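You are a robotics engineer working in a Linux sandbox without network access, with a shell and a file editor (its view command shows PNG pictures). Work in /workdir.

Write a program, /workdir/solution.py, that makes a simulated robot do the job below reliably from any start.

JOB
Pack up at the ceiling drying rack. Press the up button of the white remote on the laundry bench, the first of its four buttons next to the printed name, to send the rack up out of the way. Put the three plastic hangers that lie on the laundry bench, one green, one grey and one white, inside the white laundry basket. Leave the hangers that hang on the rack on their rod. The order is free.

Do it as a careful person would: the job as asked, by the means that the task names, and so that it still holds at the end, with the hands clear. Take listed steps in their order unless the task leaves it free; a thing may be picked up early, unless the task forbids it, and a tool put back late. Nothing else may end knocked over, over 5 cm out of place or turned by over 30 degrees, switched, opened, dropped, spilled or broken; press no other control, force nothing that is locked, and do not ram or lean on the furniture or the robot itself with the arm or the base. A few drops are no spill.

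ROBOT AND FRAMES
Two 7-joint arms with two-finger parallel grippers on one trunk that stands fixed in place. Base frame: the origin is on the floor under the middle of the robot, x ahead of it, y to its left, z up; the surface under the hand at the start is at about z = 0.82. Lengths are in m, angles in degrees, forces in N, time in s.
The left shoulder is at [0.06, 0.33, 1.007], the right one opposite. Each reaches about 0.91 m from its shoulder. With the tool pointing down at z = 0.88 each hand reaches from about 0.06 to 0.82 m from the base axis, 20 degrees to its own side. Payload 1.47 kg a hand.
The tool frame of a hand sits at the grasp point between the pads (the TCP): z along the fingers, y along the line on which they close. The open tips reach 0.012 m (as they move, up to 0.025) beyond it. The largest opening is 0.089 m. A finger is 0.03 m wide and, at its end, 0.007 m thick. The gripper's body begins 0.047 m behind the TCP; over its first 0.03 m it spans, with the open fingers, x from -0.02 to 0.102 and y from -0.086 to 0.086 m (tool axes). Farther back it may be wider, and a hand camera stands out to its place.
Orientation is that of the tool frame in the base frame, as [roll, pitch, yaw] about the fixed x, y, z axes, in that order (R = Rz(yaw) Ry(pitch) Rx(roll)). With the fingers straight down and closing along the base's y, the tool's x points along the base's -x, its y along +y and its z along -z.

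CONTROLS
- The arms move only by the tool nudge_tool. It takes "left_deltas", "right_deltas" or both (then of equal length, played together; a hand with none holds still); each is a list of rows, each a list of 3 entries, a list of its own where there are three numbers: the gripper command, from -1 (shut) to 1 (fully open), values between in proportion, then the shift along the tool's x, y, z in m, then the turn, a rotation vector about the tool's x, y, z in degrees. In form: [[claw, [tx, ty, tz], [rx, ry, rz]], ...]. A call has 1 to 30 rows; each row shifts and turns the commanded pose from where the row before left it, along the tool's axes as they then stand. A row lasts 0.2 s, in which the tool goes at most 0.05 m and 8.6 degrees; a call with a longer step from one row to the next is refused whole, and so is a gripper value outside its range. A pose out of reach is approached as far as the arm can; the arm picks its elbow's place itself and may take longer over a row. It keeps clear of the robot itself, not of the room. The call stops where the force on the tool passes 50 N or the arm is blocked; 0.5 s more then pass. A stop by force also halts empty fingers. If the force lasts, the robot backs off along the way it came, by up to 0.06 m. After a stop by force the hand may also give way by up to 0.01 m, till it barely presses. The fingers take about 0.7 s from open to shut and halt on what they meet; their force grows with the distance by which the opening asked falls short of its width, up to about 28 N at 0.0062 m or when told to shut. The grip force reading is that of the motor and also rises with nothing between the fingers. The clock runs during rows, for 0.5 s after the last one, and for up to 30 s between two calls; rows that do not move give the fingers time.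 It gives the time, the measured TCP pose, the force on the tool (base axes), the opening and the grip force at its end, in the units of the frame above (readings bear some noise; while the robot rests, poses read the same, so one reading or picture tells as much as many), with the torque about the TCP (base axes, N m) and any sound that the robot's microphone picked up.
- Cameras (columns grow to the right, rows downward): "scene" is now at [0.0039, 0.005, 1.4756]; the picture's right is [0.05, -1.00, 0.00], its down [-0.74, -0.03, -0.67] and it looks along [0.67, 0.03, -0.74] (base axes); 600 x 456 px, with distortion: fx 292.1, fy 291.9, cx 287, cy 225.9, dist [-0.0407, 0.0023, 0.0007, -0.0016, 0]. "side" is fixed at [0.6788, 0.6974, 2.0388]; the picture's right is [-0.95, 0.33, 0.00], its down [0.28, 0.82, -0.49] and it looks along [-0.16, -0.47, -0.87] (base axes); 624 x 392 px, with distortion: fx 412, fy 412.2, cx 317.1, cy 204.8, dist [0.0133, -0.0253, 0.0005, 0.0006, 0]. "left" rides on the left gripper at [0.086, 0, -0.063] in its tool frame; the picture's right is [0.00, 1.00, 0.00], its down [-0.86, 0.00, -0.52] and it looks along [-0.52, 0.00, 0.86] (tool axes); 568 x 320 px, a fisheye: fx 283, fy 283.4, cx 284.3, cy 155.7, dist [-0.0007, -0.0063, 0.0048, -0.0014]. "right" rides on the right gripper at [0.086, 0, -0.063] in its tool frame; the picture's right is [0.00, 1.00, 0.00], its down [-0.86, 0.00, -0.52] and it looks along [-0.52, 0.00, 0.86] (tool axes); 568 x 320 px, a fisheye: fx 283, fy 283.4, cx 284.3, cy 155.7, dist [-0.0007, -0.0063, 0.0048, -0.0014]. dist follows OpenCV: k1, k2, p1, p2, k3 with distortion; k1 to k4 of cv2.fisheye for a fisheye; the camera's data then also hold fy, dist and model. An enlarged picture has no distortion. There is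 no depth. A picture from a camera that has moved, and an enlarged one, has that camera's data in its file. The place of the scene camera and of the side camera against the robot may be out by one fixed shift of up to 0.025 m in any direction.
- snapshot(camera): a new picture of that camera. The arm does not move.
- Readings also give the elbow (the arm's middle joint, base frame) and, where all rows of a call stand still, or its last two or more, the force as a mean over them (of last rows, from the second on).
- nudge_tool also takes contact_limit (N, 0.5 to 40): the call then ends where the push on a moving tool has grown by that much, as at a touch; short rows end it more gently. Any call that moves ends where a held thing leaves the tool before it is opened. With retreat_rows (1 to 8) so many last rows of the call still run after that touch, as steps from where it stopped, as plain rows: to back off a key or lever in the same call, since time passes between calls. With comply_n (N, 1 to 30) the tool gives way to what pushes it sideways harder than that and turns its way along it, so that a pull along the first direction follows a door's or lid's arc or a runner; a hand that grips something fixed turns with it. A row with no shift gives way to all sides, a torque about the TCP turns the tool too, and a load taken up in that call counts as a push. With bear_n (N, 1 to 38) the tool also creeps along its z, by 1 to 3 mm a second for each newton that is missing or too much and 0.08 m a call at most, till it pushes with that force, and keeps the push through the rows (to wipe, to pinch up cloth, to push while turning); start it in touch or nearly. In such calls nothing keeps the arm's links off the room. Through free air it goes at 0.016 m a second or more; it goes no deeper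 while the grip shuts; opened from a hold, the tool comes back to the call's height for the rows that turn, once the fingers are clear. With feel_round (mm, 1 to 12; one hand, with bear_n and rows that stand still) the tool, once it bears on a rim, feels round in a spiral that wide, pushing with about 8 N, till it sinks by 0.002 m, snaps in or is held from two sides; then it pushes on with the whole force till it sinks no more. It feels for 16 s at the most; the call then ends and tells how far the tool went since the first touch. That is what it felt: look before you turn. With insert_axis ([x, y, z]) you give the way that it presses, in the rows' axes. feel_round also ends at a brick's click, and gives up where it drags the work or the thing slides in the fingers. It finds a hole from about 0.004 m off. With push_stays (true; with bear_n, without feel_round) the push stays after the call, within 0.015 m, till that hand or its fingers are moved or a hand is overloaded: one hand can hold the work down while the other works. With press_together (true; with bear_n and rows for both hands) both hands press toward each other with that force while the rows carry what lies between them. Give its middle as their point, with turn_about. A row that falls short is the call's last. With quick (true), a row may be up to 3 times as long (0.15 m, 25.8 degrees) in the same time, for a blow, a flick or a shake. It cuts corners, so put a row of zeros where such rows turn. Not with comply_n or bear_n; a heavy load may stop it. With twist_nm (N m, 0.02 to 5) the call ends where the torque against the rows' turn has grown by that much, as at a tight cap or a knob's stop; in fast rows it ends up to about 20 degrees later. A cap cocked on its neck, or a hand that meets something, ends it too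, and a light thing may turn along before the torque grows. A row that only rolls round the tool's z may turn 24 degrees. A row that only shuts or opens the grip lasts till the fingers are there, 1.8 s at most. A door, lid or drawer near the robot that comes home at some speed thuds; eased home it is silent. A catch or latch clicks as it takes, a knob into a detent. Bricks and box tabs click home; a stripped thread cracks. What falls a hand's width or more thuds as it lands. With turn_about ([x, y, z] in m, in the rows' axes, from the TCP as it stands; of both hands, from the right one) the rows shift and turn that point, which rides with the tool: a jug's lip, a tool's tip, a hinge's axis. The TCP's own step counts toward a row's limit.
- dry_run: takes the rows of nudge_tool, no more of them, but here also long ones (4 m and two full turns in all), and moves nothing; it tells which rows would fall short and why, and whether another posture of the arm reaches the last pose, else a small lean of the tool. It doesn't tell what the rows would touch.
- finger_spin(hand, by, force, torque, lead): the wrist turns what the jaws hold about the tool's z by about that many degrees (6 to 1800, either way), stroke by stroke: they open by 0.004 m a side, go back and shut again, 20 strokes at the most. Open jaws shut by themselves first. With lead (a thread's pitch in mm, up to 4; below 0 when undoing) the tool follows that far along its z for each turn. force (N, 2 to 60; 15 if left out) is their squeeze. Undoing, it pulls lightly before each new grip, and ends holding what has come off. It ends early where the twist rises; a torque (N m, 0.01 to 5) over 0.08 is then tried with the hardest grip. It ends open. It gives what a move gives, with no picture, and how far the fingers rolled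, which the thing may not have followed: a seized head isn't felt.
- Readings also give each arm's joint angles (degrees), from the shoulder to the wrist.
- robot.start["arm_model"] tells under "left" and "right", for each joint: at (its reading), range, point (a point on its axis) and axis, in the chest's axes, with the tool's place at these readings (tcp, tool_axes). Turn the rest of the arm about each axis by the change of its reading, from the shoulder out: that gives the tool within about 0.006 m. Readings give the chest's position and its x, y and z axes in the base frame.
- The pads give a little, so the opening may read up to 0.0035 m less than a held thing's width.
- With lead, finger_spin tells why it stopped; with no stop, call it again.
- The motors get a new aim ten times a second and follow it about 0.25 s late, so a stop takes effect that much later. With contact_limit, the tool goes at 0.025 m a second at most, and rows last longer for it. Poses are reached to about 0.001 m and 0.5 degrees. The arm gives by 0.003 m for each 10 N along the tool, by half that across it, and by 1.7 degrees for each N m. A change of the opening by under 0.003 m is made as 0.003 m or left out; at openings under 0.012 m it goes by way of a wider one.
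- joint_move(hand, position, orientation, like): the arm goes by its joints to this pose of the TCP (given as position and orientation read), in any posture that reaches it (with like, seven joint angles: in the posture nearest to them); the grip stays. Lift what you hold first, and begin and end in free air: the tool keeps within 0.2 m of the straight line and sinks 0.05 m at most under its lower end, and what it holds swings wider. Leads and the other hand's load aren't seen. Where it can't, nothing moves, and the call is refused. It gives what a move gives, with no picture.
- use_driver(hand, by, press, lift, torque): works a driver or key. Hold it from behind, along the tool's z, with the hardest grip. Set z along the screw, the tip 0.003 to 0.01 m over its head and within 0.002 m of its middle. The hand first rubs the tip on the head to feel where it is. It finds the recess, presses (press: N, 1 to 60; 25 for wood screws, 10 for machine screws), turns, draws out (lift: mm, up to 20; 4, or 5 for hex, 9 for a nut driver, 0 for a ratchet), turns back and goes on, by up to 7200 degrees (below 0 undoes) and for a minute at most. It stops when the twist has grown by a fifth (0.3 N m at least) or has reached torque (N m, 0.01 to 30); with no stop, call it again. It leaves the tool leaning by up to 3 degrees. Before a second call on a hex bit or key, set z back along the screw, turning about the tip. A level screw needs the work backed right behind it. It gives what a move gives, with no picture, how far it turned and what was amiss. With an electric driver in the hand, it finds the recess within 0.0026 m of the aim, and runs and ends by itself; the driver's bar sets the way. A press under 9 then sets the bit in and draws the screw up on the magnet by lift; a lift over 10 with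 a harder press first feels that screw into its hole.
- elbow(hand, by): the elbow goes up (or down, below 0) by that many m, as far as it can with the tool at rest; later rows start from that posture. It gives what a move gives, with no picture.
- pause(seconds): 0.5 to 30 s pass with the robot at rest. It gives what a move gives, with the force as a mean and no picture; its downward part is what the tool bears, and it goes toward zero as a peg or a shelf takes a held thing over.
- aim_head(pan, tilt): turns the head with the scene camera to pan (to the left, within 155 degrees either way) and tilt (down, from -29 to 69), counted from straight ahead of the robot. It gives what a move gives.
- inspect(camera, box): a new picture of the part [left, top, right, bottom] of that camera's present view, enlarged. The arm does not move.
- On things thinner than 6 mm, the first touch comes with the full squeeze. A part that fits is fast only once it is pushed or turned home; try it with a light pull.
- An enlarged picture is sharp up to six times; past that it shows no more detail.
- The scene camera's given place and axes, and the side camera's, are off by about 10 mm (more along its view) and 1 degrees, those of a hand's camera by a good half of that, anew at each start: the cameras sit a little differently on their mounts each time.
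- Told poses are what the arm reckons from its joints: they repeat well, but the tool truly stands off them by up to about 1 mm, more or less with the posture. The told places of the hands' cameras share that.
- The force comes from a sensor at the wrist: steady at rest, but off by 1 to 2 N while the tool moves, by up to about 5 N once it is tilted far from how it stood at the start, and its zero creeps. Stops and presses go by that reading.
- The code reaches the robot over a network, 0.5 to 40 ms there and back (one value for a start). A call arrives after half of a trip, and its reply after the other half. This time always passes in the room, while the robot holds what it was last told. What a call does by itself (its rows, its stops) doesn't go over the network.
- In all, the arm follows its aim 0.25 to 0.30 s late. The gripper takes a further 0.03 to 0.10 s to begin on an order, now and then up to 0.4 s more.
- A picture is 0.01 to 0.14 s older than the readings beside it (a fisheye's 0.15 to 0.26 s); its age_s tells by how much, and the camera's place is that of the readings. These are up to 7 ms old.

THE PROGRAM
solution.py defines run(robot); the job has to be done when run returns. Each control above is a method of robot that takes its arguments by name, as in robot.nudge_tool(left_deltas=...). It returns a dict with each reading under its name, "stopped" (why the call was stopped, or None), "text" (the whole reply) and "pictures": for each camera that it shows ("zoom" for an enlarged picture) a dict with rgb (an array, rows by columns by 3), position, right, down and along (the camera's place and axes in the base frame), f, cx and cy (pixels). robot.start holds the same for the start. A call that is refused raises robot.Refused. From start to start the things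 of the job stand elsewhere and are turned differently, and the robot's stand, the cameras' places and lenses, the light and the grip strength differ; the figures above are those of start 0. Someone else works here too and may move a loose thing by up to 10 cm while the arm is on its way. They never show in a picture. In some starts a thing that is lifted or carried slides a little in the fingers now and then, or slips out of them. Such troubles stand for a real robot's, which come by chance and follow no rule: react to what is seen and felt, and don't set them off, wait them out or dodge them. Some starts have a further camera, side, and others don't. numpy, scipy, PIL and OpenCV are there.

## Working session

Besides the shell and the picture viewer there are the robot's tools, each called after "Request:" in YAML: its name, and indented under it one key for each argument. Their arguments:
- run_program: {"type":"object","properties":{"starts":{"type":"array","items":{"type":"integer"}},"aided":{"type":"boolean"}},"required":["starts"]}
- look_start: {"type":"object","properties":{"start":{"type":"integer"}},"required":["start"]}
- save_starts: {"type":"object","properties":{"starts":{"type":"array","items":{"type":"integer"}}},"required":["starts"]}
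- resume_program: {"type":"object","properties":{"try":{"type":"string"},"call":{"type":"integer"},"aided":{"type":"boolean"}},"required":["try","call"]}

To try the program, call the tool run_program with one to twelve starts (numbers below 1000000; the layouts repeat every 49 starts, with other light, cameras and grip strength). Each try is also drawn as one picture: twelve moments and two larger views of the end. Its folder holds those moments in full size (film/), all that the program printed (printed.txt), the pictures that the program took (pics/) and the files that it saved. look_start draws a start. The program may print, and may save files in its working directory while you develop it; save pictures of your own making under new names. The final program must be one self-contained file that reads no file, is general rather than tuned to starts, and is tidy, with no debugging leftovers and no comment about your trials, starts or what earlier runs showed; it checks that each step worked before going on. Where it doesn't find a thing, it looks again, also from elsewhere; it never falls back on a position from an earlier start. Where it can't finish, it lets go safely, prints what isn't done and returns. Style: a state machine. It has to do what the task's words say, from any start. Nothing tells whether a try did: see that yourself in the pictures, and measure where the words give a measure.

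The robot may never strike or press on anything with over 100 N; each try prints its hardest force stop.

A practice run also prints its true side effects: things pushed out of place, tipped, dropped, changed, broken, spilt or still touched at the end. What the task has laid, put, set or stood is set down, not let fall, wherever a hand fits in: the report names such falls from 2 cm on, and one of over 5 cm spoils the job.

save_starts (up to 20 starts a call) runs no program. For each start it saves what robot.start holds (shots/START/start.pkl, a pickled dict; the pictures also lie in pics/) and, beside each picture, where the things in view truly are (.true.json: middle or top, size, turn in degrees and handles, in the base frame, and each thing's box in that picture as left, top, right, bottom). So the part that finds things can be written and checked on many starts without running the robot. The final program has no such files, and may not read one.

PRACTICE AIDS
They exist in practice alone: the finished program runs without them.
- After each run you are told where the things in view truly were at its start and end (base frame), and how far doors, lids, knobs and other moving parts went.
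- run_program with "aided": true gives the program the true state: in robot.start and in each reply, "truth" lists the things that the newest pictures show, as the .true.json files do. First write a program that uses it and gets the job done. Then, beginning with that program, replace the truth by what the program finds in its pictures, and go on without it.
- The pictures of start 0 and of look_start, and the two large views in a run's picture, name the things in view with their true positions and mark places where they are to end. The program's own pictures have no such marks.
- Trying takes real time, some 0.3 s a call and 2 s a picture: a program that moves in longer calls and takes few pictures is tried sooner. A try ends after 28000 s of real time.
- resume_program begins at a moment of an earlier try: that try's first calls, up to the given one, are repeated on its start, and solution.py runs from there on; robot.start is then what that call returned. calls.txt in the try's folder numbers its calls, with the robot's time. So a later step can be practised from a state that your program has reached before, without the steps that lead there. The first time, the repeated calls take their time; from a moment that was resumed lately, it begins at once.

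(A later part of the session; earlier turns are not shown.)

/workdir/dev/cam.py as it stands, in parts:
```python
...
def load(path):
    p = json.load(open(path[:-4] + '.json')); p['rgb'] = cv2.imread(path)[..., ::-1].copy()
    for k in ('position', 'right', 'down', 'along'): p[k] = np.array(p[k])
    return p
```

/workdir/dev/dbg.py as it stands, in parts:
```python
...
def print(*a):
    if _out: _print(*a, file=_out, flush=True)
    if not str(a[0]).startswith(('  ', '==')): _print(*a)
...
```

```bash
cd /workdir/dev; cat p5_job.py; cat dbg.py build.py
```

```text
# ---------------------------------------------------------------- the job

class State(Enum):
    RAISE_HANDS = auto()
    FIND_BASKET = auto()
    CLEAR_VIEW = auto()
    FIND_REMOTE = auto()
    AIM_AT_BUTTON = auto()
    PRESS_BUTTON = auto()
    WATCH_RACK = auto()
    FIND_HANGER = auto()
    AIM_AT_HANGER = auto()
    GRASP = auto()
    LIFT = auto()
    CARRY = auto()
    SET_DOWN = auto()
    RELEASE = auto()
    RECOVER = auto()
    LOOK_INTO_BASKET = auto()
    WITHDRAW = auto()
    REPORT = auto()


# Poses of the left hand; the right hand's are their mirror images.
BASKET_LOOKOUTS = [pose_of(0.30, 0.17, 1.28, -180 * DEG), pose_of(0.38, 0.24, 1.30, -140 * DEG),
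                   pose_of(0.48, 0.20, 1.30, -180 * DEG)]
BENCH_LOOKOUTS = [pose_of(0.45, 0.47, 1.17, 90 * DEG, (15 * DEG, 0)),
                  pose_of(0.58, 0.50, 1.12, 90 * DEG, (15 * DEG, 0)),
                  pose_of(0.30, 0.28, 1.20, 90 * DEG, (10 * DEG, 0))]
BENCH_GAZE, RACK_GAZE = {"pan": 0, "tilt": 48}, {"pan": 0, "tilt": -10}
RACK_UP_ELEVATION = 25 * DEG
PRESS_FORCES = (10, 22, 36)
TOUCH_FORCE = 3
EMPTY_GAP, RELEASE_OPENING = 0.002, 0.012
MOST_MISSES = 6  # at one hanger

# How often a state may be entered, and where the job goes on once that is used up.
LIMITS = {State.FIND_BASKET: (len(BASKET_LOOKOUTS), State.CLEAR_VIEW),
          State.FIND_REMOTE: (5, State.FIND_HANGER),
          State.AIM_AT_BUTTON: (12, State.FIND_HANGER),
          State.FIND_HANGER: (25, State.WITHDRAW),
          State.AIM_AT_HANGER: (40, State.WITHDRAW),
          State.WITHDRAW: (1, State.REPORT)}


def for_hand(hand, pose):
    return pose * [1, SIDE[hand], 1, SIDE[hand], SIDE[hand], 1]


class Job:
    """Each state is a method that does its step, checks it and returns the next state."""

    def __init__(self, robot):
        self.body = Body(robot)
        self.visits = Counter()
        self.hand = "left"
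        self.basket, self.rim_score = NO_BASKET, None
        self.remote, self.rack_is_up = None, False
        self.hanger, self.other_hangers, self.bench_searched = None, [], False
        self.plan, self.held, self.set_down_tries = None, None, 0
        self.misses = []  # the hand's poses at which a pinch came to nothing
        self.left_at = None  # the hanger's pose when it was last in the fingers
        self.packed = []  # the hangers' poses in the basket's frame

    def run(self):
        state = State.RAISE_HANDS
        while state is not None:
            while not self.may_enter(state):
                state = LIMITS[state][1]
            self.visits[state] += 1
            T.state = state.name  #DBG
            print("== %.1f" % self.body.readings["time"], state.name, self.hand)  #DBG
            try:
                state = getattr(self, state.name.lower())()
            except self.body.robot.Refused as refusal:
                print("The robot refused a call:", refusal)
                state = State.WITHDRAW

    def may_enter(self, state):
        return state not in LIMITS or self.visits[state] < LIMITS[state][0]

    # ------------------------------------------------------------ moves and looks that states share

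    def travel(self, hand, goal, gap=None):
        """Takes an empty hand to a pose, round the basket. Tells whether it got there."""
        start = self.body.pose(hand)
        if np.abs(goal - start).max() < 0.01 and gap is None:
            return True
        vias = [start, goal]
        planner = Planner(hand, self.basket, max(self.body.gap(hand), gap or 0))
        if planner.worst(np.linspace(start, goal, 20)) < min(planner.worst(vias), 0.02) - 0.005:
            vias = [start, raised(start, max(start[2], CARRY_Z)), raised(goal, max(goal[2], CARRY_Z)), goal]
        return self.body.move(hand, planner.path(vias), gap)

    def park(self, lookout=BENCH_LOOKOUTS[0]):
        for hand in sorted(HANDS, key=lambda hand: hand != self.hand):
            self.travel(hand, for_hand(hand, lookout))

    def hover(self, hand, pose, height, gap):
        """Takes a hand to a place over the pose, with the other hand out of the way."""
        self.hand = hand
        other = HANDS[1 - HANDS.index(hand)]
        self.travel(other, for_hand(other, BENCH_LOOKOUTS[0]))
        return self.travel(hand, within_reach(hand, raised(pose, pose[2] + height)), gap)

    def bench_views(self, lookouts):
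        for lookout in lookouts:
            self.park(lookout)
            self.follow_basket()
            for camera in (*HANDS, "scene"):
                yield without_basket(self.body.view(camera), self.basket)

    def follow_basket(self):
        """Looks whether the basket has been moved, and takes note of where it stands now."""
        if self.rim_score is None:
            return False
        views = [self.body.view("scene")]
        pose, score = fit_rim(views, self.basket)
        if score < 0.8 * self.rim_score:
            elsewhere, better = find_rim(views, around(self.basket, 0.15), yaws_about(self.basket[3], 45))
            if better > score + 0.1:
                pose, score = elsewhere, better
        moved = score > 0.6 * self.rim_score and offset(RIM_OUTLINE.points, pose, self.basket) > 0.012
        if moved or score < 0.8 * self.rim_score: print("   basket", "MOVED" * moved, pose[:4], "score %.2f" % score, T.basket(pose))  #DBG
        if moved:
            self.basket = pose
        return moved

    def follow_held(self):
        """Looks how the hanger sits in the fingers."""
        held, score = find_held(self.body.view(self.hand), self.body.pose(self.hand), self.held)
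        print("   held", held, "%.2f" % score, self.body.gap(self.hand), T.held(self.body.pose(self.hand)))  #DBG
        if score > HELD_SEEN:
            self.held = held

    def holds(self):
        return self.held is not None and self.body.gap(self.hand) > EMPTY_GAP

    def path_to_bed(self):
        bed = bed_pose(self.basket, self.plan.bed)
        return carry_path(self.hand, self.basket, self.body.pose(self.hand), self.held, bed)

    def pinch(self):
        return pinch_pose(self.plan, self.hanger, support_under(self.hanger))

    def let_go(self):
        """Opens the fingers a little and draws them straight up off the hanger."""
        body, hand = self.body, self.hand
        self.left_at, self.held = compose(body.pose(hand), self.held), None
        body.set_gap(hand, body.gap(hand) + RELEASE_OPENING)
        body.move_to_height(hand, body.pose(hand)[2] + 0.04, step=0.02)

    # ------------------------------------------------------------ states: getting ready

    def raise_hands(self):
        """A hand that is as low as the basket first draws gently away to its own side."""
        for hand in HANDS:
            aside = self.body.pose(hand) + for_hand(hand, pose_of(0, 0.15, 0))
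            if aside[2] < CARRY_Z:
                self.body.move(hand, [aside, raised(aside, BASKET_LOOKOUTS[0][2])], step=0.008)
        self.body.call("aim_head", **BENCH_GAZE)
        return State.FIND_BASKET

    def find_basket(self):
        body = self.body
        for hand in HANDS:
            body.move(hand, for_hand(hand, BASKET_LOOKOUTS[self.visits[State.FIND_BASKET] - 1]), gap=FULL_GAP)
        views = [body.calibrated_view(hand) for hand in HANDS]
        basket, score = find_rim(views, BASKET_AREA, yaws_about(0, 90))
        print("   basket", basket[:4], "%.2f" % score, T.basket(basket))  #DBG
        if score < RIM_SEEN:
            return State.FIND_BASKET
        self.basket = basket
        return State.CLEAR_VIEW if min(body.finger_scores.values()) > FINGERS_SEEN else State.FIND_BASKET

    def clear_view(self):
        """Parks the hands, and takes the scene camera's true place from where it shows the basket."""
        body = self.body
        for hand in HANDS:
            self.travel(hand, for_hand(hand, BENCH_LOOKOUTS[0]), gap=GRASP_GAP)
        if self.basket is not NO_BASKET:
            seen, score = find_rim([body.view("scene")], around(self.basket, 0.08), yaws_about(self.basket[3], 3),
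                                   RIM_Z + np.arange(-3, 4) * 0.012)
            print("   scene", (self.basket - seen)[:4], "%.2f" % score)  #DBG
            if score > RIM_SEEN:
                body.camera_shifts["scene"], self.rim_score = (self.basket - seen)[:3], score
        body.call("aim_head", **RACK_GAZE); print("   rod before %.1f" % (lowest_rod_elevation(body.view("scene")) / DEG)); body.call("aim_head", **BENCH_GAZE)  #DBG
        return State.FIND_REMOTE

    # ------------------------------------------------------------ states: the rack

    def find_remote(self):
        for view in self.bench_views(np.roll(BENCH_LOOKOUTS, self.visits[State.FIND_REMOTE], axis=0)):
            remote, score = find_remote(view, BENCH_AREA)
            print("   remote", remote[:4], "%.2f" % score, T.remote(remote))  #DBG
            if score > REMOTE_SEEN:
                self.remote = remote
                return State.AIM_AT_BUTTON
        return State.FIND_HANGER

    def aim_at_button(self):
        for height in (0.07, 0.015):
            arrived = self.hover(*best_press(self.basket, self.remote), height, gap=0.0)
            seen, score = find_remote(self.body.view(self.hand), around(self.remote, 0.13))
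            print("   remote", seen[:4], "%.2f" % score, T.remote(seen))  #DBG
            if score < REMOTE_SEEN - 0.05:
                return State.FIND_REMOTE
            moved, self.remote = offset(REMOTE_OUTLINE.points, seen, self.remote), seen
            if moved > 0.02 or not arrived:
                return State.AIM_AT_BUTTON
        return State.PRESS_BUTTON

    def press_button(self):
        """Presses ever harder till the button clicks, as long as it is met where it should be."""
        body, hand = self.body, self.hand
        press = within_reach(hand, on_button(self.remote, body.pose(hand)[3]))
        for force in PRESS_FORCES:
            body.move(hand, raised(press, press[2] + 0.005), step=0.004)
            body.move(hand, raised(press, press[2] - 0.003 - 0.0004 * force), step=0.001, contact_limit=force)
            met, clicked = abs(body.pose(hand)[2] - press[2]) < 0.006, "click" in str(body.readings.get("heard"))
            print("   pressed", body.pose(hand)[2], clicked)  #DBG
            if clicked or not met:
                break
        body.move_to_height(hand, press[2] + 0.03)
        return State.WATCH_RACK if clicked or met else State.AIM_AT_BUTTON

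    def watch_rack(self):
        """Waits till the rack's rod stands still, and sees how high it is then."""
        body = self.body
        self.park()
        body.call("aim_head", **RACK_GAZE)
        elevation = lowest_rod_elevation(body.view("scene"))
        for _ in range(8):
            body.call("pause", seconds=6)
            before, elevation = elevation, lowest_rod_elevation(body.view("scene"))
            print("   rod %.1f %.1f" % (before / DEG, elevation / DEG))  #DBG
            if abs(elevation - before) < 0.5 * DEG:
                break
        body.call("aim_head", **BENCH_GAZE)
        self.rack_is_up = elevation > RACK_UP_ELEVATION
        if not self.rack_is_up and self.may_enter(State.FIND_REMOTE):
            return State.FIND_REMOTE
        return State.WITHDRAW if self.bench_searched else State.FIND_HANGER

    # ------------------------------------------------------------ states: the hangers

    def hanger_sightings(self):
        if self.visits[State.RECOVER]:
            self.park()
            yield find_hangers(self.body.view("scene"), around(self.basket, 0.33), RIM_Z)
        for view in self.bench_views(BENCH_LOOKOUTS if len(self.packed) < HANGER_COUNT else BENCH_LOOKOUTS[:1]):
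            yield find_hangers(view, BENCH_AREA, BENCH_Z)

    def find_hanger(self):
        """Of several, one that has come to lie anew goes first, for it may lie on another."""
        def novelty(hanger):
            return min((offset(HANGER_POINTS, hanger, other) for other in self.other_hangers), default=0)

        def misses_at(hanger):
            return sum(np.linalg.norm(miss[:3] - hanger[:3]) < 0.125 for miss in self.misses)

        self.bench_searched = True
        for found in self.hanger_sightings() if self.basket is not NO_BASKET else ():
            print("   hangers", T.pop(), [(pose[:4], T.hanger(pose)) for pose in found])  #DBG
            worth_trying = [hanger for hanger in found if misses_at(hanger) < MOST_MISSES]
            if worth_trying:
                self.hanger = max(worth_trying, key=novelty)
                self.other_hangers = [hanger for hanger in found if hanger is not self.hanger]
                self.bench_searched = False
                return State.AIM_AT_HANGER
        return State.WATCH_RACK

    def aim_at_hanger(self):
        obstacles = [np.empty((0, 3))] + [to_room(other, HANGER_OUTLINE.points) for other in self.other_hangers]
        if self.remote is not None:
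            obstacles.append(to_room(self.remote, REMOTE_OUTLINE.points))
        self.plan = best_grasp(self.basket, self.hanger, np.vstack(obstacles), self.misses)
        arrived = self.hover(self.plan.hand, self.pinch(), HOVER_HEIGHT, GRASP_GAP)
        if self.follow_basket():
            return State.AIM_AT_HANGER
        view, support_z = self.body.view(self.hand), support_under(self.hanger)
        if support_z == BENCH_Z:
            view = without_basket(view, self.basket)
        found = find_hangers(view, around(self.hanger, 0.12), support_z, yaws_about(self.hanger[3], 45))
        print("   site", self.plan.site.pose[:2], self.plan.turn, T.pop(), [(pose, T.hanger(pose)) for pose in found])  #DBG
        if not found or not arrived:
            self.misses.append(self.pinch())
            return State.FIND_HANGER
        expected = self.hanger
        self.hanger = min(found, key=lambda hanger: offset(HANGER_POINTS, hanger, expected))
        return State.GRASP if offset(HANGER_POINTS, self.hanger, expected) < 0.03 else State.AIM_AT_HANGER

    def grasp(self):
        """Feels for the support with the fingertips, so that they take the bar's whole thickness."""
        body, hand, pinch = self.body, self.hand, self.pinch()
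        if body.move(hand, [raised(pinch, pinch[2] + 0.05), raised(pinch, pinch[2] + 0.02)], step=0.025):
            body.move(hand, raised(pinch, pinch[2] - 0.008), step=0.003, contact_limit=TOUCH_FORCE)
        touch = body.pose(hand)[2]
        print("   touch %.4f" % touch)  #DBG
        if touch < pinch[2] + 0.002:
            body.move_to_height(hand, touch + 0.0005)
            body.set_gap(hand, 0.0)
            print("   gap", body.gap(hand), T.held(body.pose(hand)))  #DBG
            if abs(body.gap(hand) - self.plan.site.width) < 0.3 * self.plan.site.width:
                self.held, self.set_down_tries = compose(invert(body.pose(hand)), self.hanger), 0
                return State.LIFT
            if body.gap(hand) > EMPTY_GAP:
                body.set_gap(hand, body.gap(hand) + RELEASE_OPENING)
        self.misses.append(pinch)
        body.move_to_height(hand, pinch[2] + 0.05, step=0.02)
        return State.FIND_HANGER

    def lift(self):
        """Takes the hanger out from under the basket's rim, and up beside it."""
        body, hand = self.body, self.hand
        start = body.pose(hand)
        pinned = basket_wall_distance(self.basket, to_room(self.hanger, HANGER_POINTS))[0].min() < 0.01
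        off_bench = raised(start, start[2] + (0.001 if pinned else 0.025))
        out = off_bench + pose_of(*way_out(self.basket, self.hanger))
        body.move(hand, [off_bench, out, raised(out, start[2] + 0.06)], step=0.015)
        if not self.holds():
            self.misses.append(start)
            return State.RECOVER
        path = self.path_to_bed()
        body.move(hand, path[:high_part(path)[0] + 1])
        return State.CARRY if self.holds() else State.RECOVER

    def carry(self):
        self.follow_basket()
        self.follow_held()
        if self.holds():
            path = self.path_to_bed()
            print("   room %.3f" % Planner(self.hand, self.basket, GRASP_GAP, self.held).worst(path[:-1]), path[-1, 4:] / DEG)  #DBG
            self.body.move(self.hand, path[:high_part(path)[-1] + 1])
        return State.SET_DOWN if self.holds() else State.RECOVER

    def set_down(self):
        """Lowers the hanger till it bears on the floor or on the hangers that lie there."""
        body, hand = self.body, self.hand
        self.set_down_tries += 1
        self.follow_basket()
        self.follow_held()
        path = self.path_to_bed()
        print("   room %.3f" % Planner(self.hand, self.basket, GRASP_GAP, self.held).worst(path[:-1]), path[-1, 4:] / DEG)  #DBG
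        if self.holds():
            body.move(hand, path[:-1])
            print("   low", body.gap(hand), T.held(body.pose(hand)))  #DBG
        if self.holds():
            body.move_to_height(hand, path[-1, 2] - 0.01, step=0.004, contact_limit=TOUCH_FORCE)
        print("   down %.4f" % (body.pose(hand)[2] - path[-1, 2]), body.gap(hand), T.held(body.pose(hand)))  #DBG
        if not self.holds():
            return State.RECOVER
        too_high = body.pose(hand)[2] - path[-1, 2] > HANGER_THICKNESS * len(self.packed) + 0.02
        return State.SET_DOWN if too_high and self.set_down_tries < 3 else State.RELEASE

    def release(self):
        self.let_go()
        return State.LOOK_INTO_BASKET

    def recover(self):
        """The fingers stay shut till they are high, or they might take the hanger up from within."""
        pose = self.body.pose(self.hand)
        print("   LOST", pose, T.all())  #DBG
        self.left_at, self.held = compose(pose, self.held), None
        self.body.move_to_height(self.hand, max(pose[2], min(pose[2] + 0.05, CARRY_Z)))
        return State.LOOK_INTO_BASKET

    def look_into_basket(self):
        """Counts the hanger where it was left, or wherever one more has come to lie on the floor."""
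        over = pinch_pose(self.plan, bed_pose(self.basket, self.plan.bed), FLOOR_Z)
        self.hover(self.hand, over, CARRY_Z - over[2], None)
        self.follow_basket()
        yaws = np.r_[yaws_about(self.basket[3], 24), yaws_about(self.basket[3] + math.pi, 24)]

        def is_this_one(hanger):
            earlier = [offset(HANGER_POINTS, hanger, compose(self.basket, other)) for other in self.packed]
            return offset(HANGER_POINTS, hanger, self.left_at) < 0.07 or min(earlier, default=1) > 0.025

        for camera in (self.hand, "scene"):
            view = only_basket_floor(self.body.view(camera), self.basket)
            found = list(filter(is_this_one, find_hangers(view, around(self.basket, 0.08), FLOOR_Z, yaws)))
            print("   inside", T.pop(), [(pose[:4], T.hanger(pose)) for pose in found], T.all())  #DBG
            if found:
                nearest = min(found, key=lambda hanger: offset(HANGER_POINTS, hanger, self.left_at))
                self.packed.append(compose(invert(self.basket), nearest))
                break
        return State.FIND_HANGER

    # ------------------------------------------------------------ states: the end

    def withdraw(self):
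        """Sets down what a hand still holds, and parks the hands."""
        if self.holds():
            self.body.move_to_height(self.hand, BENCH_Z + TIP_NARROW, step=0.004, contact_limit=TOUCH_FORCE)
            self.let_go()
        self.park()
        return State.REPORT

    def report(self):
        undone = []
        if not self.rack_is_up:
            undone.append("the rack was not seen to go up" if self.remote is not None else "the remote was not found")
        if self.basket is NO_BASKET:
            undone.append("no upright basket was found, so the hangers still lie on the bench")
        elif len(self.packed) < HANGER_COUNT:
            undone.append(f"only {len(self.packed)} of {HANGER_COUNT} hangers were seen to lie in the basket")
        print("Not done: " + "; ".join(undone) + "." if undone else "The rack is up and the hangers lie in the basket.")


def run(robot):
    robot = T.wrap(robot)  #DBG
    Job(robot).run()
    T.save()  #DBG

import pickle as _pickle
np.set_printoptions(precision=3, suppress=True, linewidth=220)
_out = open('dbg.txt', 'w') if __name__ != 'sol' else None
_print = print
def print(*a):
    if _out: _print(*a, file=_out, flush=True)
    if not str(a[0]).startswith(('  ', '==')): _print(*a)
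class _T:
    def __init__(s): s.log = []; s.scores = []; s.things = []; s.remote_t = None; s.basket_t = None
    def wrap(s, robot):
        class W:
            start = robot.start; Refused = robot.Refused
            def __getattr__(w, name):
                def f(**kw):
                    r = getattr(robot, name)(**kw); s.note(name, kw, r); return r
                return f
        s.note('start', {}, robot.start); return W()
    def note(s, name, kw, r):
        s.log.append((name, kw, {k: v for k, v in r.items() if k != 'pictures'}, getattr(s, 'state', '')))
        s.things = r.get('truth') or []
        for l in r.get('text', '').split('\n'):
            if 'heard' in l: print('   [%d %.1f] %s' % (len(s.log) - 1, r.get('time', -1), l))
        for t in s.things:
            if t['name'] == 'laundry basket': s.basket_t = t
            if t['name'] == 'rack up button': s.remote_t = t
    def hs(s): return [t for t in s.things if t['name'] == 'plastic hanger' and t['centre'][2] < 1.3]
    def basket(s, p):
        t = s.basket_t
        return '' if t is None else 'err %s %.1f' % ((p[:2] - t['centre'][:2]) * 1000, wrap(p[3] - t['yaw'] * DEG, math.pi) / DEG)
    def remote(s, p):
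        t = s.remote_t
        return '' if t is None else 'err %s' % ((to_room(p, np.array([[*REMOTE_BUTTONS[0], 0]]))[0, :2] - t['centre'][:2]) * 1000)
    def hanger(s, p):
        if not s.hs(): return ''
        t = min(s.hs(), key=lambda t: np.linalg.norm(p[:3] - t['centre']))
        return 'err %s %.1f' % (np.round((p[:3] - t['centre']) * 1000), wrap(p[3] - t['yaw'] * DEG) / DEG)
    def held(s, p):
        if not s.hs(): return ''
        t = min(s.hs(), key=lambda t: np.linalg.norm(p[:3] - t['centre']))
        return 'true %s yaw %.0f tilt %s span %.3f' % (to_local(p, np.array(t['centre'])), wrap(t['yaw'] * DEG - p[3]) / DEG, t['tilt'], t['foot_top_z'][1] - t['foot_top_z'][0])
    def pop(s): o = s.scores; s.scores = []; return o
    def all(s): return [(t['centre'], t['yaw'], t['tilt'], t['foot_top_z']) for t in s.hs()]
    def save(s): _pickle.dump(s.log, open('log.pkl', 'wb'))
T = _T()
import sys
PARTS=['p1_head','p2_vision','p3_plan','p4_body','p5_job']
def text(parts): return '\n'.join(open('/workdir/dev/'+p+'.py').read() for p in parts)
def module(parts=PARTS+['dbg']):
    import types
    m=types.ModuleType('sol'); exec(compile(text(parts),'sol','exec'),m.__dict__); return m
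if __name__=='__main__':
    if 'final' in sys.argv: t=''.join(l for l in text(PARTS).splitlines(True) if '#DBG' not in l)
    else: t=text(PARTS+['dbg'])
    compile(t,'s','exec'); open('/workdir/solution.py','w').write(t); print(len(t.splitlines()),'lines')
```

```bash
cd /workdir/runs; cat 014_start23/dbg.txt | cut -c1-260 | head -80; echo ------; cat 014_start8/dbg.txt | cut -c1-260 | head -70
```

```text
== 0.0 RAISE_HANDS left
== 1.1 FIND_BASKET left
   calib left [ 3.145 -0.154  5.018] 0.89
   calib right [ -6.051   0.391 -13.333] 0.81
   basket [ 0.342  0.06   1.09  -0.409] 0.20 err [-26.494  69.711] 0.6
== 3.3 FIND_BASKET left
   calib left [ 2.888 -0.426  4.958] 0.80
   calib right [ -6.43    0.859 -12.595] 0.80
   basket [ 0.66  -0.026  1.09  -0.095] 0.12 err [292.316 -16.419] 18.5
== 8.4 FIND_BASKET left
   calib left [ 2.603 -0.497  5.007] 0.88
   calib right [ -5.794   0.689 -12.732] 0.78
   basket [ 0.342 -0.168  1.09   1.161] 0.18 err [ -25.596 -158.159] -89.5
== 14.6 CLEAR_VIEW left
   move ended left None [ 0.475  0.225  1.284 -2.684  0.01  -0.001] [ 0.456  0.412  1.198  0.552  0.108 -0.   ] int angles: [19.2, 25.2, -5.7, 20.6, 3.0, 134.3, -163.7]
right_elbow: [0.2239, -0.2782, 1.25]
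left joints allow a turn about the tool's z of: [30.0, -310.0]
chest position: [-0.0, -0.0, 1.0071]
chest axes: [[1.0, 0.0, -0.0001], [0.0, 1.0, 0.0001], [0.0001, -0.0001, 1.0]]
head pan, tilt: [-0.1, 48.1]
   rod before -5.2
== 31.2 FIND_REMOTE left
   move ended left None [ 0.473  0.224  1.284 -2.625  0.011 -0.002] [ 0.321  0.273  1.21   1.055  0.098 -0.   ] right_joint angles: [-3.9, -12.9, -5.8, 98.5, -16.2, 91.6, 79.2]
right_elbow: [0.0448, -0.334, 1.3041]
left joints allow a turn about the tool's z of: [30.0, -310.0]
chest position: [-0.0001, 0.0001, 1.0071]
chest axes: [[1.0, 0.0, 0.0], [0.0, 1.0, 0.0], [0.0, 0.0, 1.0]]
head pan, tilt: [-0.1, 48.0]
   remote [0.674 0.201 0.835 6.189] 0.86 err [ 3.16  -1.819]
== 34.5 AIM_AT_BUTTON left
   move ended left None [ 0.477  0.225  1.28  -2.56   0.017  0.005] [ 0.681  0.208  0.976  0.981  0.    -0.   ] 
right_joint angles: [-1.9, -13.0, -7.6, 98.9, -16.4, 91.5, 79.8]
right_elbow: [0.045, -0.3361, 1.304]
left joints allow a turn about the tool's z of: [40.0, -300.0]
chest position: [-0.0001, 0.0001, 1.0071]
chest axes: [[1.0, 0.0, 0.0], [0.0, 1.0, 0.0], [0.0, 0.0, 1.0]]
head pan, tilt: [-0.1, 48.0]
   remote [0.675 0.202 0.835 6.192] 0.86 err [ 4.256 -0.315]
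== 38.7 AIM_AT_BUTTON left
   move ended left None [ 0.482  0.223  1.277 -2.494  0.016  0.01 ] [0.683 0.21  0.975 0.99  0.001 0.   ] 
right_joint angles: [-1.9, -13.0, -7.6, 98.9, -16.4, 91.5, 79.8]
right_elbow: [0.045, -0.3361, 1.304]
left joints allow a turn about the tool's z of: [40.0, -300.0]
chest position: [-0.0001, 0.0001, 1.0071]
chest axes: [[1.0, 0.0, 0.0], [0.0, 1.0, 0.0], [0.0, 0.0, 1.0]]
head pan, tilt: [-0.1, 48.0]
   remote [0.675 0.202 0.835 6.194] 0.86 err [ 3.85  -0.414]
== 39.9 AIM_AT_BUTTON left
   move ended left None [ 0.487  0.224  1.272 -2.436  0.016  0.011] [0.689 0.209 0.965 1.109 0.001 0.   ] 
right_joint angles: [-1.9, -13.0, -7.6, 98.9, -16.4, 91.5, 79.8]
right_elbow: [0.045, -0.3361, 1.304]
left joints allow a turn about the tool's z of: [40.0, -300.0]
chest position: [-0.0001, 0.0001, 1.0071]
chest axes: [[1.0, 0.0, 0.0], [0.0, 1.0, 0.0], [0.0, 0.0, 1.0]]
head pan, tilt: [-0.1, 48.0]
   remote [0.676 0.201 0.835 6.192] 0.86 err [ 4.794 -1.71 ]
== 41.1 AIM_AT_BUTTON left
   move ended left None [ 0.491  0.222  1.269 -2.37   0.014  0.021] [0.691 0.208 0.965 1.112 0.001 0.   ] 
right_joint angles: [-1.9, -13.0, -7.6, 98.9, -16.4, 91.5, 79.8]
right_elbow: [0.045, -0.3361, 1.304]
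left joints allow a turn about the tool's z of: [50.0, -290.0]
chest position: [-0.0001, 0.0001, 1.0071]
chest axes: [[1.0, 0.0, 0.0], [0.0, 1.0, 0.0], [0.0, 0.0, 1.0]]
head pan, tilt: [-0.1, 48.0]
   remote [0.675 0.201 0.835 6.185] 0.86 err [ 3.719 -1.755]
== 42.2 AIM_AT_BUTTON left
   move ended left None [ 0.495  0.222  1.265 -2.309  0.013  0.019] [0.697 0.207 0.955 1.225 0.    0.001] 
right_joint angles: [-1.9, -13.0, -7.6, 98.9, -16.4, 91.5, 79.8]
right_elbow: [0.045, -0.3361, 1.304]
left joints allow a turn about the tool's z of: [50.0, -290.0]
chest position: [-0.0001, 0.0001, 1.0071]
chest axes: [[1.0, 0.0, 0.0], [0.0, 1.0, 0.0], [0.0, 0.0, 1.0]]
head pan, tilt: [-0.1, 48.0]
   remote [0.675 0.202 0.835 6.188] 0.86 err [ 4.006 -0.976]
== 43.6 AIM_AT_BUTTON left
   move ended left None [ 0.5    0.222  1.26  -2.25   0.013  0.019] [0.697 0.208 0.954 1.231 0.    0.001] joint angles: [-1.9, -13.0, -7.6, 98.9, -16.4, 91.5, 79.8]
right_elbow: [0.045, -0.3361, 1.304]
left joints allow a turn about the tool's z of: [60.0, -290.0]
chest position: [-0.0001, 0.0001, 1.0071]
chest axes: [[1.0, 0.0, -0.0001], [0.0, 1.0, 0.0], [0.0001, 0.0, 1.0]]
------
== 0.0 RAISE_HANDS left
   [1 1.2] heard: thud, thud, thud, thud
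   move ended left stopped in row 1 (left hand): the arm was blocked; the command [ 0.25   0.569  1.337 -0.856  1.955  0.971] [ 0.347  0.409  1.132 -0.051 -0.16  -0.09 ] 
== 14.2 FIND_BASKET left
   calib left [ -7.362  -8.841 -10.009] 0.29
   calib right [ -3.498  -7.134 -10.28 ] 0.80
   basket [0.79  0.208 1.09  0.817] 0.12 err [1839.016  356.088] -44.2
== 25.5 FIND_BASKET left
   calib left [-2.399 -3.58   0.369] 0.28
   calib right [-4.023 -7.174 -9.98 ] 0.77
   basket [ 0.748  0.126  1.09  -1.479] 0.14 err [1797.426  273.618] 4.3
== 30.8 FIND_BASKET left
   calib left [-22.019 -12.01   -4.49 ] 0.30
   calib right [-3.397 -7.312 -9.72 ] 0.83
   basket [0.406 0.021 1.09  0.094] 0.14 err [1454.649  168.845] -85.6
== 36.9 CLEAR_VIEW left
   move ended left None [ 0.474  0.22   1.285 -2.751  0.006 -0.011] [ 0.456  0.412  1.198  0.552  0.107 -0.001] gles: [17.2, 23.8, -0.4, 23.0, 0.4, 133.3, -162.5]
right_elbow: [0.2189, -0.281, 1.2539]
left joints allow a turn about the tool's z of: [30.0, -310.0]
chest position: [0.0002, -0.0001, 1.007]
chest axes: [[1.0, 0.0, 0.0], [0.0, 1.0, 0.0], [0.0, 0.0, 1.0]]
head pan, tilt: [0.0, 48.0]
stops so far: 1
   rod before -4.9
== 58.1 FIND_REMOTE left
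   move ended left None [ 0.473  0.22   1.286 -2.683  0.006 -0.005] [ 0.321  0.273  1.21   1.047  0.098 -0.001] es: [-10.1, -12.6, -0.7, 98.1, -14.8, 91.4, 78.3]
right_elbow: [0.0481, -0.3282, 1.3041]
left joints allow a turn about the tool's z of: [30.0, -310.0]
chest position: [0.0002, -0.0001, 1.007]
chest axes: [[1.0, 0.0, 0.0], [0.0, 1.0, 0.0], [0.0, 0.0, 1.0]]
head pan, tilt: [0.0, 48.1]
stops so far: 1
   remote [0.596 0.418 0.835 0.115] 0.78 err [3.72  8.469]
== 61.5 AIM_AT_BUTTON left
   move ended left None [ 0.476  0.224  1.282 -2.623  0.006  0.007] [ 0.604  0.395  0.993  0.937  0.    -0.001] gles: [-9.6, -13.2, -1.3, 99.3, -15.0, 90.9, 78.4]
right_elbow: [0.0437, -0.329, 1.3039]
left joints allow a turn about the tool's z of: [30.0, -310.0]
chest position: [0.0002, -0.0001, 1.007]
chest axes: [[1.0, 0.0, 0.0], [0.0, 1.0, 0.0], [0.0, 0.0, 1.0]]
head pan, tilt: [0.0, 48.1]
stops so far: 1
   remote [0.596 0.418 0.835 0.116] 0.76 err [3.126 8.233]
== 65.4 AIM_AT_BUTTON left
   move ended left None [ 0.48   0.226  1.28  -2.562  0.006  0.006] [0.604 0.395 0.993 0.948 0.    0.   ] ngles: [-9.6, -13.2, -1.3, 99.3, -15.0, 90.9, 78.4]
right_elbow: [0.0439, -0.328, 1.304]
left joints allow a turn about the tool's z of: [40.0, -300.0]
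chest position: [0.0002, -0.0001, 1.007]
chest axes: [[1.0, 0.0, 0.0], [0.0, 1.0, 0.0], [0.0, 0.0, 1.0]]
head pan, tilt: [0.0, 48.1]
stops so far: 1
   remote [0.595 0.419 0.835 0.114] 0.77 err [2.706 9.156]
== 66.6 AIM_AT_BUTTON left
   move ended left None [ 0.483  0.229  1.277 -2.501  0.005  0.017] [0.608 0.401 0.984 1.061 0.    0.   ] [-9.6, -13.2, -1.3, 99.3, -14.9, 90.9, 78.4]
right_elbow: [0.0439, -0.328, 1.304]
left joints allow a turn about the tool's z of: [40.0, -300.0]
chest position: [0.0003, -0.0001, 1.007]
chest axes: [[1.0, 0.0, -0.0001], [0.0, 1.0, 0.0], [0.0001, 0.0, 1.0]]
head pan, tilt: [0.0, 48.1]
stops so far: 1
   remote [0.595 0.418 0.835 0.119] 0.77 err [2.17  8.727]
== 67.9 AIM_AT_BUTTON left
   move ended left None [ 0.486  0.232  1.274 -2.437  0.013  0.018] [0.608 0.401 0.984 1.074 0.    0.001] gles: [-9.6, -13.2, -1.3, 99.3, -15.0, 90.9, 78.4]
right_elbow: [0.0441, -0.329, 1.3039]
left joints allow a turn about the tool's z of: [40.0, -300.0]
chest position: [0.0002, -0.0001, 1.007]
chest axes: [[1.0, 0.0, 0.0], [0.0, 1.0, 0.0], [0.0, 0.0, 1.0]]
head pan, tilt: [0.0, 48.1]
stops so far: 1
   remote [0.595 0.418 0.835 0.117] 0.75 err [2.095 8.94 ]
== 69.1 AIM_AT_BUTTON left
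```

```bash
cd /workdir/runs; cat 014_start3/dbg.txt | cut -c1-260 | head -60; echo ------; cat 014_start20/dbg.txt | cut -c1-260 | head -60
```

```text
== 0.0 RAISE_HANDS left
== 1.1 FIND_BASKET left
   calib left [-1.119 -1.318  0.61 ] 0.85
   calib right [4.832 1.085 1.261] 0.83
   basket [ 0.664  0.035  1.09  -0.037] 0.46 err [-0.02   0.405] -0.1
== 2.9 CLEAR_VIEW left
   scene [-0.014 -0.019 -0.035 -0.008] 0.51
   rod before -4.9
== 27.7 FIND_REMOTE left
   remote [0.644 0.33  0.835 0.012] 0.84 err [2.352 9.063]
== 32.3 AIM_AT_BUTTON left
   remote [0.641 0.326 0.835 0.014] 0.59 err [-0.301  4.675]
   remote [0.642 0.324 0.835 0.011] 0.59 err [0.249 3.214]
== 40.6 PRESS_BUTTON left
   [24 45.3] heard: click
   pressed 0.8592 True
== 46.2 WATCH_RACK left
   rod 10.4 23.6
   rod 23.6 33.9
   rod 33.9 33.8
== 72.2 FIND_HANGER left
------
== 0.0 RAISE_HANDS left
== 1.1 FIND_BASKET left
   calib left [-1.085 -0.95   6.415] 0.85
   calib right [ 4.797 -2.506  8.891] 0.82
   basket [ 0.555 -0.02   1.09   0.482] 0.50 err [-1.527  1.219] -0.4
== 3.1 CLEAR_VIEW left
   scene [-0.012  0.016 -0.005  0.003] 0.64
   rod before -5.6
== 28.2 FIND_REMOTE left
   remote [0.627 0.393 0.835 0.089] 0.85 err [-3.098  3.599]
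== 32.9 AIM_AT_BUTTON left
   remote [0.63  0.39  0.835 0.093] 0.79 err [-0.542  1.074]
   remote [0.63  0.391 0.835 0.092] 0.75 err [-0.86   1.255]
== 42.9 PRESS_BUTTON left
   [24 47.6] heard: click
   pressed 0.8602 True
== 48.7 WATCH_RACK left
   rod 10.4 22.7
   rod 22.7 31.3
   rod 31.3 31.3
== 74.8 FIND_HANGER left
   hangers [0.77, 0.0, 0.0, 0.03, 0.03, 0.01] [(array([0.444, 0.507, 0.826, 4.805]), 'err [-3.  2.  3.] 0.3')]
== 74.8 AIM_AT_HANGER left
   site [-0.094 -0.027] 0 [0.75, 0.0, 0.0] [(array([ 0.448,  0.5  ,  0.83 ,  4.793,  0.02 , -0.068]), 'err [ 1. -5.  7.] -0.4')]
== 81.8 GRASP left
   touch 0.8445
   gap 0.014 true [ 0.093  0.003 -0.022] yaw -15 tilt 90 span 0.006
== 88.9 LIFT left
== 93.4 CARRY left
   held [ 0.089 -0.006 -0.008  5.963  0.071 -0.119] 0.25 0.014 true [ 0.093  0.002 -0.023] yaw -15 tilt 90 span 0.007
   room 0.015 [0. 0.]
== 100.2 SET_DOWN left
   held [ 0.09   0.003 -0.003  6.018  0.094 -0.096] 0.18 0.014 true [ 0.094  0.002 -0.027] yaw -15 tilt 92 span 0.030
   room 0.014 [0. 0.]
   low 0.014 true [ 0.094  0.002 -0.027] yaw -15 tilt 90 span 0.024
   down 0.0115 0.014 true [ 0.094  0.002 -0.024] yaw -15 tilt 91 span 0.012
== 106.3 RELEASE left
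== 109.0 LOOK_INTO_BASKET left
   inside [0.31, 0.0, 0.02, 0.03, 0.03] [(array([ 0.544, -0.004,  0.827,  0.506]), 'err [-2.  3. -3.] -0.0')] [([0.509, -0.427, 0.823], -92.0, 90, [0.82, 0.826]), ([0.767, -0.457, 0.823], -90.0, 90, [0.82, 0.826]), ([0.546, -0.007, 0.83], 29.0, 91, [0.824, 0.8
== 111.5 FIND_HANGER left
   hangers [] []
   hangers [0.72, 0.0, 0.61, 0.0, 0.01, 0.05] [(array([ 0.51 , -0.427,  0.823,  4.673]), 'err [1. 0. 0.] -0.3'), (array([ 0.766, -0.459,  0.823,  4.686]), 'err [-1. -2.  0.] -1.5')]
== 116.8 AIM_AT_HANGER left
   site [ 0.094 -0.027] 3.141592653589793 [0.66, 0.0, 0.0] [(array([ 0.51 , -0.428,  0.825,  4.679, -0.009, -0.034]), 'err [ 1. -1.  2.] 0.1')]
== 124.2 GRASP right
   touch 0.8449
   gap 0.0143 true [ 0.099 -0.001 -0.022] yaw -165 tilt 90 span 0.006
== 131.5 LIFT right
== 137.4 CARRY right
   held [ 0.095  0.005 -0.069  3.437 -0.046  0.414] 0.12 0.014 true [ 0.098 -0.002 -0.022] yaw -165 tilt 90 span 0.007
   room 0.025 [0. 0.]
== 142.4 SET_DOWN right
```

```bash
cd /workdir/dev; cat runlib.py; python - <<'E'
import pickle
L=pickle.load(open('/workdir/runs/014_start23/log.pkl','rb'))
for i,(n,kw,r,s) in enumerate(L[:22]):
    print(i,n,s,r.get('time'))
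    if n=='nudge_tool' and i>8 and 'left_deltas' in kw: print(r['text'])
E
```

```text
import glob,pickle,re,os
import numpy as np
from cam import load
def shots(run):
    """[(file, camera, readings, truth, state)]"""
    run=run if '/' in run else '/workdir/runs/'+run
    log=pickle.load(open(run+'/log.pkl','rb')); fs=[f for f in sorted(glob.glob(run+'/pics/*.png')) if not os.path.basename(f).startswith('000')]
    out=[]; last=None; k=0
    for e in log:
        n,kw,r=e[:3]
        if 'left_position' in r: last=r
        if n in('snapshot','inspect'):
            out.append(dict(f=fs[k],cam=kw['camera'],r=last,truth=r.get('truth') or [],state=e[3] if len(e)>3 else '',run=run)); k+=1
    return out
def shifts(run):
    run=run if '/' in run else '/workdir/runs/'+run
    t=open(run+'/dbg.txt' if os.path.exists(run+'/dbg.txt') else run+'/printed.txt').read(); d={}
    for h in('left','right'):
        d[h]=np.array(re.search(r'calib %s \[(.*?)\]'%h,t).group(1).split(),float)/1000
    d['scene']=np.array(re.search(r'scene \[(.*?)\]',t).group(1).split(),float)[:3]
    return d
def view(m,s):
    b=m.Body.__new__(m.Body); b.readings=s['r']; b.camera_shifts=shifts(s['run'])
    return b.corrected(s['cam'],m.View(load(s['f']))), b
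0 start  0.0
1 aim_head RAISE_HANDS 1.1
2 nudge_tool FIND_BASKET 2.2
3 nudge_tool FIND_BASKET 3.3
4 snapshot FIND_BASKET None
5 snapshot FIND_BASKET None
6 nudge_tool FIND_BASKET 6.7
7 nudge_tool FIND_BASKET 8.4
8 snapshot FIND_BASKET None
9 snapshot FIND_BASKET None
10 nudge_tool FIND_BASKET 12.1
time: 12.1
left_position: [0.48, 0.2015, 1.2979]
left_orientation: [-180.0, 0.1, 180.0]
left_contact_force: [-0.2, -0.1, 0.7]
left_wrist_torque: [0.01, -0.03, 0.0]
left_finger_gap: 0.0887
left_gripper_force: 0.0
left_joint angles: [19.7, 26.1, -9.1, 18.9, 5.6, 135.0, -164.5]
left_elbow: [0.2279, 0.2789, 1.2471]
right_position: [0.3799, -0.24, 1.3]
right_orientation: [179.9, -0.2, 140.0]
right_contact_force: [0.1, -0.1, 0.2]
right_wrist_torque: [0.01, 0.03, 0.0]
right_finger_gap: 0.0887
right_gripper_force: 0.1
right_joint angles: [48.6, -11.0, -25.1, 68.7, -5.2, 121.2, -118.9]
right_elbow: [0.0699, -0.352, 1.3042]
left joints allow a turn about the tool's z of: [0.0, 0.0]
chest position: [-0.0001, 0.0001, 1.0071]
chest axes: [[1.0, 0.0, 0.0], [0.0, 1.0, 0.0], [0.0, 0.0, 1.0]]
head pan, tilt: [-0.1, 48.1]
11 nudge_tool FIND_BASKET 14.6
12 snapshot FIND_BASKET None
13 snapshot FIND_BASKET None
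14 nudge_tool CLEAR_VIEW 18.2
time: 18.2
left_position: [0.4754, 0.2246, 1.2839]
left_orientation: [179.5, 0.3, -153.8]
left_contact_force: [0.0, -0.4, 0.3]
left_wrist_torque: [0.05, -0.01, 0.01]
left_finger_gap: 0.036
left_gripper_force: 0.1
left_joint angles: [13.7, 38.2, -8.4, -3.6, 8.1, 145.5, -140.1]
left_elbow: [0.277, 0.2852, 1.2051]
left hand out of reach, approached as far as the arm can: row 5 (row 5: joint 4 at its end (1 is at the shoulder); short by 0.005 m and 4.0 degrees)
right_position: [0.4795, -0.2001, 1.2976]
right_orientation: [-179.8, 0.0, 179.9]
right_contact_force: [0.1, -0.2, -0.2]
right_wrist_torque: [0.03, 0.0, 0.0]
right_finger_gap: 0.0887
right_gripper_force: 0.0
right_joint angles: [19.2, 25.2, -5.7, 20.6, 3.0, 134.3, -163.7]
right_elbow: [0.2239, -0.2782, 1.25]
left joints allow a turn about the tool's z of: [30.0, -310.0]
chest position: [-0.0, -0.0, 1.0071]
chest axes: [[1.0, 0.0, -0.0001], [0.0, 1.0, 0.0001], [0.0001, -0.0001, 1.0]]
head pan, tilt: [-0.1, 48.1]
15 nudge_tool CLEAR_VIEW 25.5
16 nudge_tool CLEAR_VIEW 27.8
17 aim_head CLEAR_VIEW 29.5
18 snapshot CLEAR_VIEW None
19 aim_head CLEAR_VIEW 31.2
20 nudge_tool FIND_REMOTE 32.1
time: 32.1
left_position: [0.4729, 0.2242, 1.2841]
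left_orientation: [179.5, 0.4, -150.4]
left_contact_force: [0.2, -0.1, -0.1]
left_wrist_torque: [0.01, 0.03, 0.0]
left_finger_gap: 0.036
left_gripper_force: 0.0
left_joint angles: [13.7, 38.4, -8.4, -4.4, 8.2, 146.1, -136.5]
left_elbow: [0.2779, 0.2849, 1.204]
left hand out of reach, approached as far as the arm can: row 2 (row 2: joint 4 at its end (1 is at the shoulder); short by 0.005 m and 4.0 degrees)
right_position: [0.4507, -0.4702, 1.1726]
right_orientation: [179.9, -15.1, -89.7]
right_contact_force: [-0.2, 0.1, 0.1]
right_wrist_torque: [0.0, -0.04, 0.01]
right_finger_gap: 0.036
right_gripper_force: 0.0
right_joint angles: [-3.9, -12.9, -5.8, 98.5, -16.2, 91.6, 79.2]
right_elbow: [0.0448, -0.334, 1.3041]
left joints allow a turn about the tool's z of: [30.0, -310.0]
chest position: [-0.0001, 0.0001, 1.0071]
chest axes: [[1.0, 0.0, 0.0], [0.0, 1.0, 0.0], [0.0, 0.0, 1.0]]
head pan, tilt: [-0.1, 48.0]
21 nudge_tool FIND_REMOTE 34.5
```

```bash
cd /workdir/runs; tail -n +38 014_start20/dbg.txt | cut -c1-240; echo; cat 014_start6/dbg.txt | cut -c1-300; ls 014_start3/pics
```

```text
== 109.0 LOOK_INTO_BASKET left
   inside [0.31, 0.0, 0.02, 0.03, 0.03] [(array([ 0.544, -0.004,  0.827,  0.506]), 'err [-2.  3. -3.] -0.0')] [([0.509, -0.427, 0.823], -92.0, 90, [0.82, 0.826]), ([0.767, -0.457, 0.823], -90.0, 90, [0.82, 0.826]), ([0.546, -0.007, 0.83], 2
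== 111.5 FIND_HANGER left
   hangers [] []
   hangers [0.72, 0.0, 0.61, 0.0, 0.01, 0.05] [(array([ 0.51 , -0.427,  0.823,  4.673]), 'err [1. 0. 0.] -0.3'), (array([ 0.766, -0.459,  0.823,  4.686]), 'err [-1. -2.  0.] -1.5')]
== 116.8 AIM_AT_HANGER left
   site [ 0.094 -0.027] 3.141592653589793 [0.66, 0.0, 0.0] [(array([ 0.51 , -0.428,  0.825,  4.679, -0.009, -0.034]), 'err [ 1. -1.  2.] 0.1')]
== 124.2 GRASP right
   touch 0.8449
   gap 0.0143 true [ 0.099 -0.001 -0.022] yaw -165 tilt 90 span 0.006
== 131.5 LIFT right
== 137.4 CARRY right
   held [ 0.095  0.005 -0.069  3.437 -0.046  0.414] 0.12 0.014 true [ 0.098 -0.002 -0.022] yaw -165 tilt 90 span 0.007
   room 0.025 [0. 0.]
== 142.4 SET_DOWN right

== 0.0 RAISE_HANDS left
== 1.1 FIND_BASKET left
   calib left [ 1.863 -4.545  6.672] 0.86
   calib right [ -3.771  -4.253 -13.981] 0.78
   basket [0.619 0.045 1.09  0.056] 0.62 err [-0.016  0.068] 0.2
== 3.2 CLEAR_VIEW left
   scene [-0.016 -0.006  0.001 -0.007] 0.78
   rod before -5.3
== 28.8 FIND_REMOTE left
   remote [0.671 0.343 0.835 0.058] 0.80 err [-5.861  4.759]
== 33.5 AIM_AT_BUTTON left
   remote [0.677 0.34  0.835 0.059] 0.82 err [-0.058  1.265]
   remote [0.677 0.341 0.835 0.059] 0.70 err [0.138 2.599]
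== 42.4 PRESS_BUTTON left
   [24 47.4] heard: click
   pressed 0.8588 True
== 48.5 WATCH_RACK left
   rod 10.0 22.3
   rod 22.3 31.1
   rod 31.1 31.0
== 74.7 FIND_HANGER left
   hangers [0.77, 0.0, 0.0] [(array([0.494, 0.462, 0.825, 4.76 ]), 'err [-4.  1.  2.] -0.3')]
== 74.7 AIM_AT_HANGER left
   site [-0.094 -0.027] 0 [0.73, 0.0, 0.0] [(array([ 0.498,  0.457,  0.829,  4.758,  0.018, -0.065]), 'err [-0. -4.  6.] -0.4')]
== 81.7 GRASP left
   touch 0.8440
   gap 0.0139 true [ 0.094  0.003 -0.022] yaw -15 tilt 90 span 0.006
== 89.1 LIFT left
== 93.9 CARRY left
   held [ 0.098  0.001 -0.018  6.01   0.022 -0.007] 0.56 0.0139 true [ 0.095  0.003 -0.021] yaw -15 tilt 90 span 0.007
   room 0.015 [0. 0.]
== 99.8 SET_DOWN left
   held [ 0.094  0.002 -0.022  6.011 -0.005  0.001] 0.49 0.0139 true [ 0.094  0.002 -0.021] yaw -15 tilt 91 span 0.014
   room 0.014 [0.295 0.05 ]
   low 0.0139 true [ 0.095  0.001 -0.021] yaw -16 tilt 90 span 0.008
   down -0.0008 0.0139 true [ 0.094  0.001 -0.021] yaw -16 tilt 90 span 0.006
== 106.0 RELEASE left
== 108.8 LOOK_INTO_BASKET left
   inside [0.4, 0.0, 0.0, 0.03, 0.04] [(array([0.617, 0.059, 0.827, 0.054]), 'err [-1.  2.  0.] 0.1')] [([0.511, -0.4, 0.823], -87.0, 90, [0.82, 0.826]), ([0.741, -0.378, 0.823], -87.0, 90, [0.82, 0.826]), ([0.618, 0.057, 0.827], 3.0, 90, [0.824, 0.83])]
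== 111.3 FIND_HANGER left
   hangers [] []
   hangers [0.77, 0.0, 0.75, 0.0, 0.0, 0.05] [(array([ 0.513, -0.397,  0.823,  4.762]), 'err [2. 3. 0.] -0.1'), (array([ 0.743, -0.376,  0.823,  4.76 ]), 'err [2. 2. 0.] -0.3')]
== 116.3 AIM_AT_HANGER left
   site [ 0.094 -0.027] 3.141592653589793 [0.72, 0.0, 0.0] [(array([ 0.511, -0.398,  0.827,  4.767, -0.015, -0.039]), 'err [0. 2. 4.] 0.1')]
== 124.0 GRASP right
   touch 0.8448
   gap 0.0139 true [ 0.097 -0.003 -0.023] yaw -165 tilt 90 span 0.006
== 131.4 LIFT right
== 136.1 CARRY right
   held [ 0.098 -0.002 -0.02   3.376  0.042 -0.03 ] 0.29 0.0139 true [ 0.097 -0.003 -0.023] yaw -165 tilt 90 span 0.007
   room 0.014 [-2.091  2.102]
== 141.9 SET_DOWN right
   held [ 0.088 -0.    -0.038  3.413  0.046  0.092] 0.44 0.0139 true [ 0.097 -0.003 -0.029] yaw -165 tilt 91 span 0.021
   room 0.014 [-0.743 -0.919]
   low 0.0139 true [ 0.097 -0.003 -0.029] yaw -165 tilt 90 span 0.026
   down 0.0024 0.0139 true [ 0.083  0.022 -0.034] yaw 16 tilt 90 span 0.006
== 148.7 RELEASE right
== 151.4 LOOK_INTO_BASKET right
   inside [0.34, 0.0, 0.0, 0.31, 0.04, 0.02] [(array([0.622, 0.032, 0.827, 3.185]), 'err [-4.  1. -7.] 0.5')] [([0.626, 0.031, 0.834], -178.0, 89, [0.829, 0.839]), ([0.741, -0.378, 0.823], -87.0, 90, [0.82, 0.826]), ([0.618, 0.057, 0.827], 3.0, 90, [0.824, 0.83])]
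== 154.0 FIND_HANGER right
   hangers [] []
   hangers [0.76, 0.0, 0.0, 0.07, 0.02, 0.04] [(array([ 0.741, -0.376,  0.824,  4.753]), 'err [-0.  2.  1.] -0.7')]
== 159.3 AIM_AT_HANGER right
   site [ 0.094 -0.027] 3.141592653589793 [0.71, 0.0, 0.0] [(array([ 0.74 , -0.376,  0.829,  4.765, -0.016, -0.058]), 'err [-1.  2.  6.] 0.0')]
== 167.2 GRASP right
   touch 0.8447
   gap 0.0139 true [ 0.095 -0.003 -0.022] yaw -165 tilt 90 span 0.006
== 174.6 LIFT right
== 179.4 CARRY right
   held [ 0.094 -0.001 -0.025  3.412  0.012  0.023] 0.43 0.0139 true [ 0.096 -0.002 -0.022] yaw -165 tilt 83 span 0.040
   room 0.014 [0. 0.]
== 185.6 SET_DOWN right
   held [ 0.088 -0.001 -0.03   3.41   0.05   0.019] 0.41 0.0139 true [ 0.096 -0.002 -0.023] yaw -165 tilt 91 span 0.030
   room 0.014 [-3.003 -0.447]
   low 0.0139 true [ 0.096 -0.002 -0.028] yaw -165 tilt 87 span 0.035
   down 0.0082 0.0139 true [ 0.081  0.023 -0.037] yaw 15 tilt 90 span 0.006
== 191.6 RELEASE right
== 194.3 LOOK_INTO_BASKET right
   inside [0.28, 0.26, 0.0, 0.03, 0.03] [(array([0.611, 0.029, 0.827, 3.185]), 'err [-11.  -1. -13.] -1.5')] [([0.64, 0.027, 0.834], -174.0, 89, [0.828, 0.839]), ([0.622, 0.03, 0.84], -176.0, 89, [0.835, 0.845]), ([0.618, 0.057, 0.827], 3.0, 90, [0.824, 0.83])]
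== 196.9 FIND_HANGER right
   hangers [] []
   hangers [] []
   hangers [] []
== 202.2 WATCH_RACK right
   rod 31.0 31.1
== 214.3 WITHDRAW right
== 214.3 REPORT right
The rack is up and the hangers lie in the basket.
000_left.json
000_left.png
000_right.json
000_right.png
000_scene.json
000_scene.png
000_side.json
000_side.png
004_left.json
004_left.png
005_right.json
005_right.png
012_scene.json
012_scene.png
014_scene.json
014_scene.png
019_scene.json
019_scene.png
020_left.json
020_left.png
024_left.json
024_left.png
026_left.json
026_left.png
034_scene.json
034_scene.png
037_scene.json
037_scene.png
040_scene.json
040_scene.png
043_scene.json
043_scene.png
045_scene.json
045_scene.png
```

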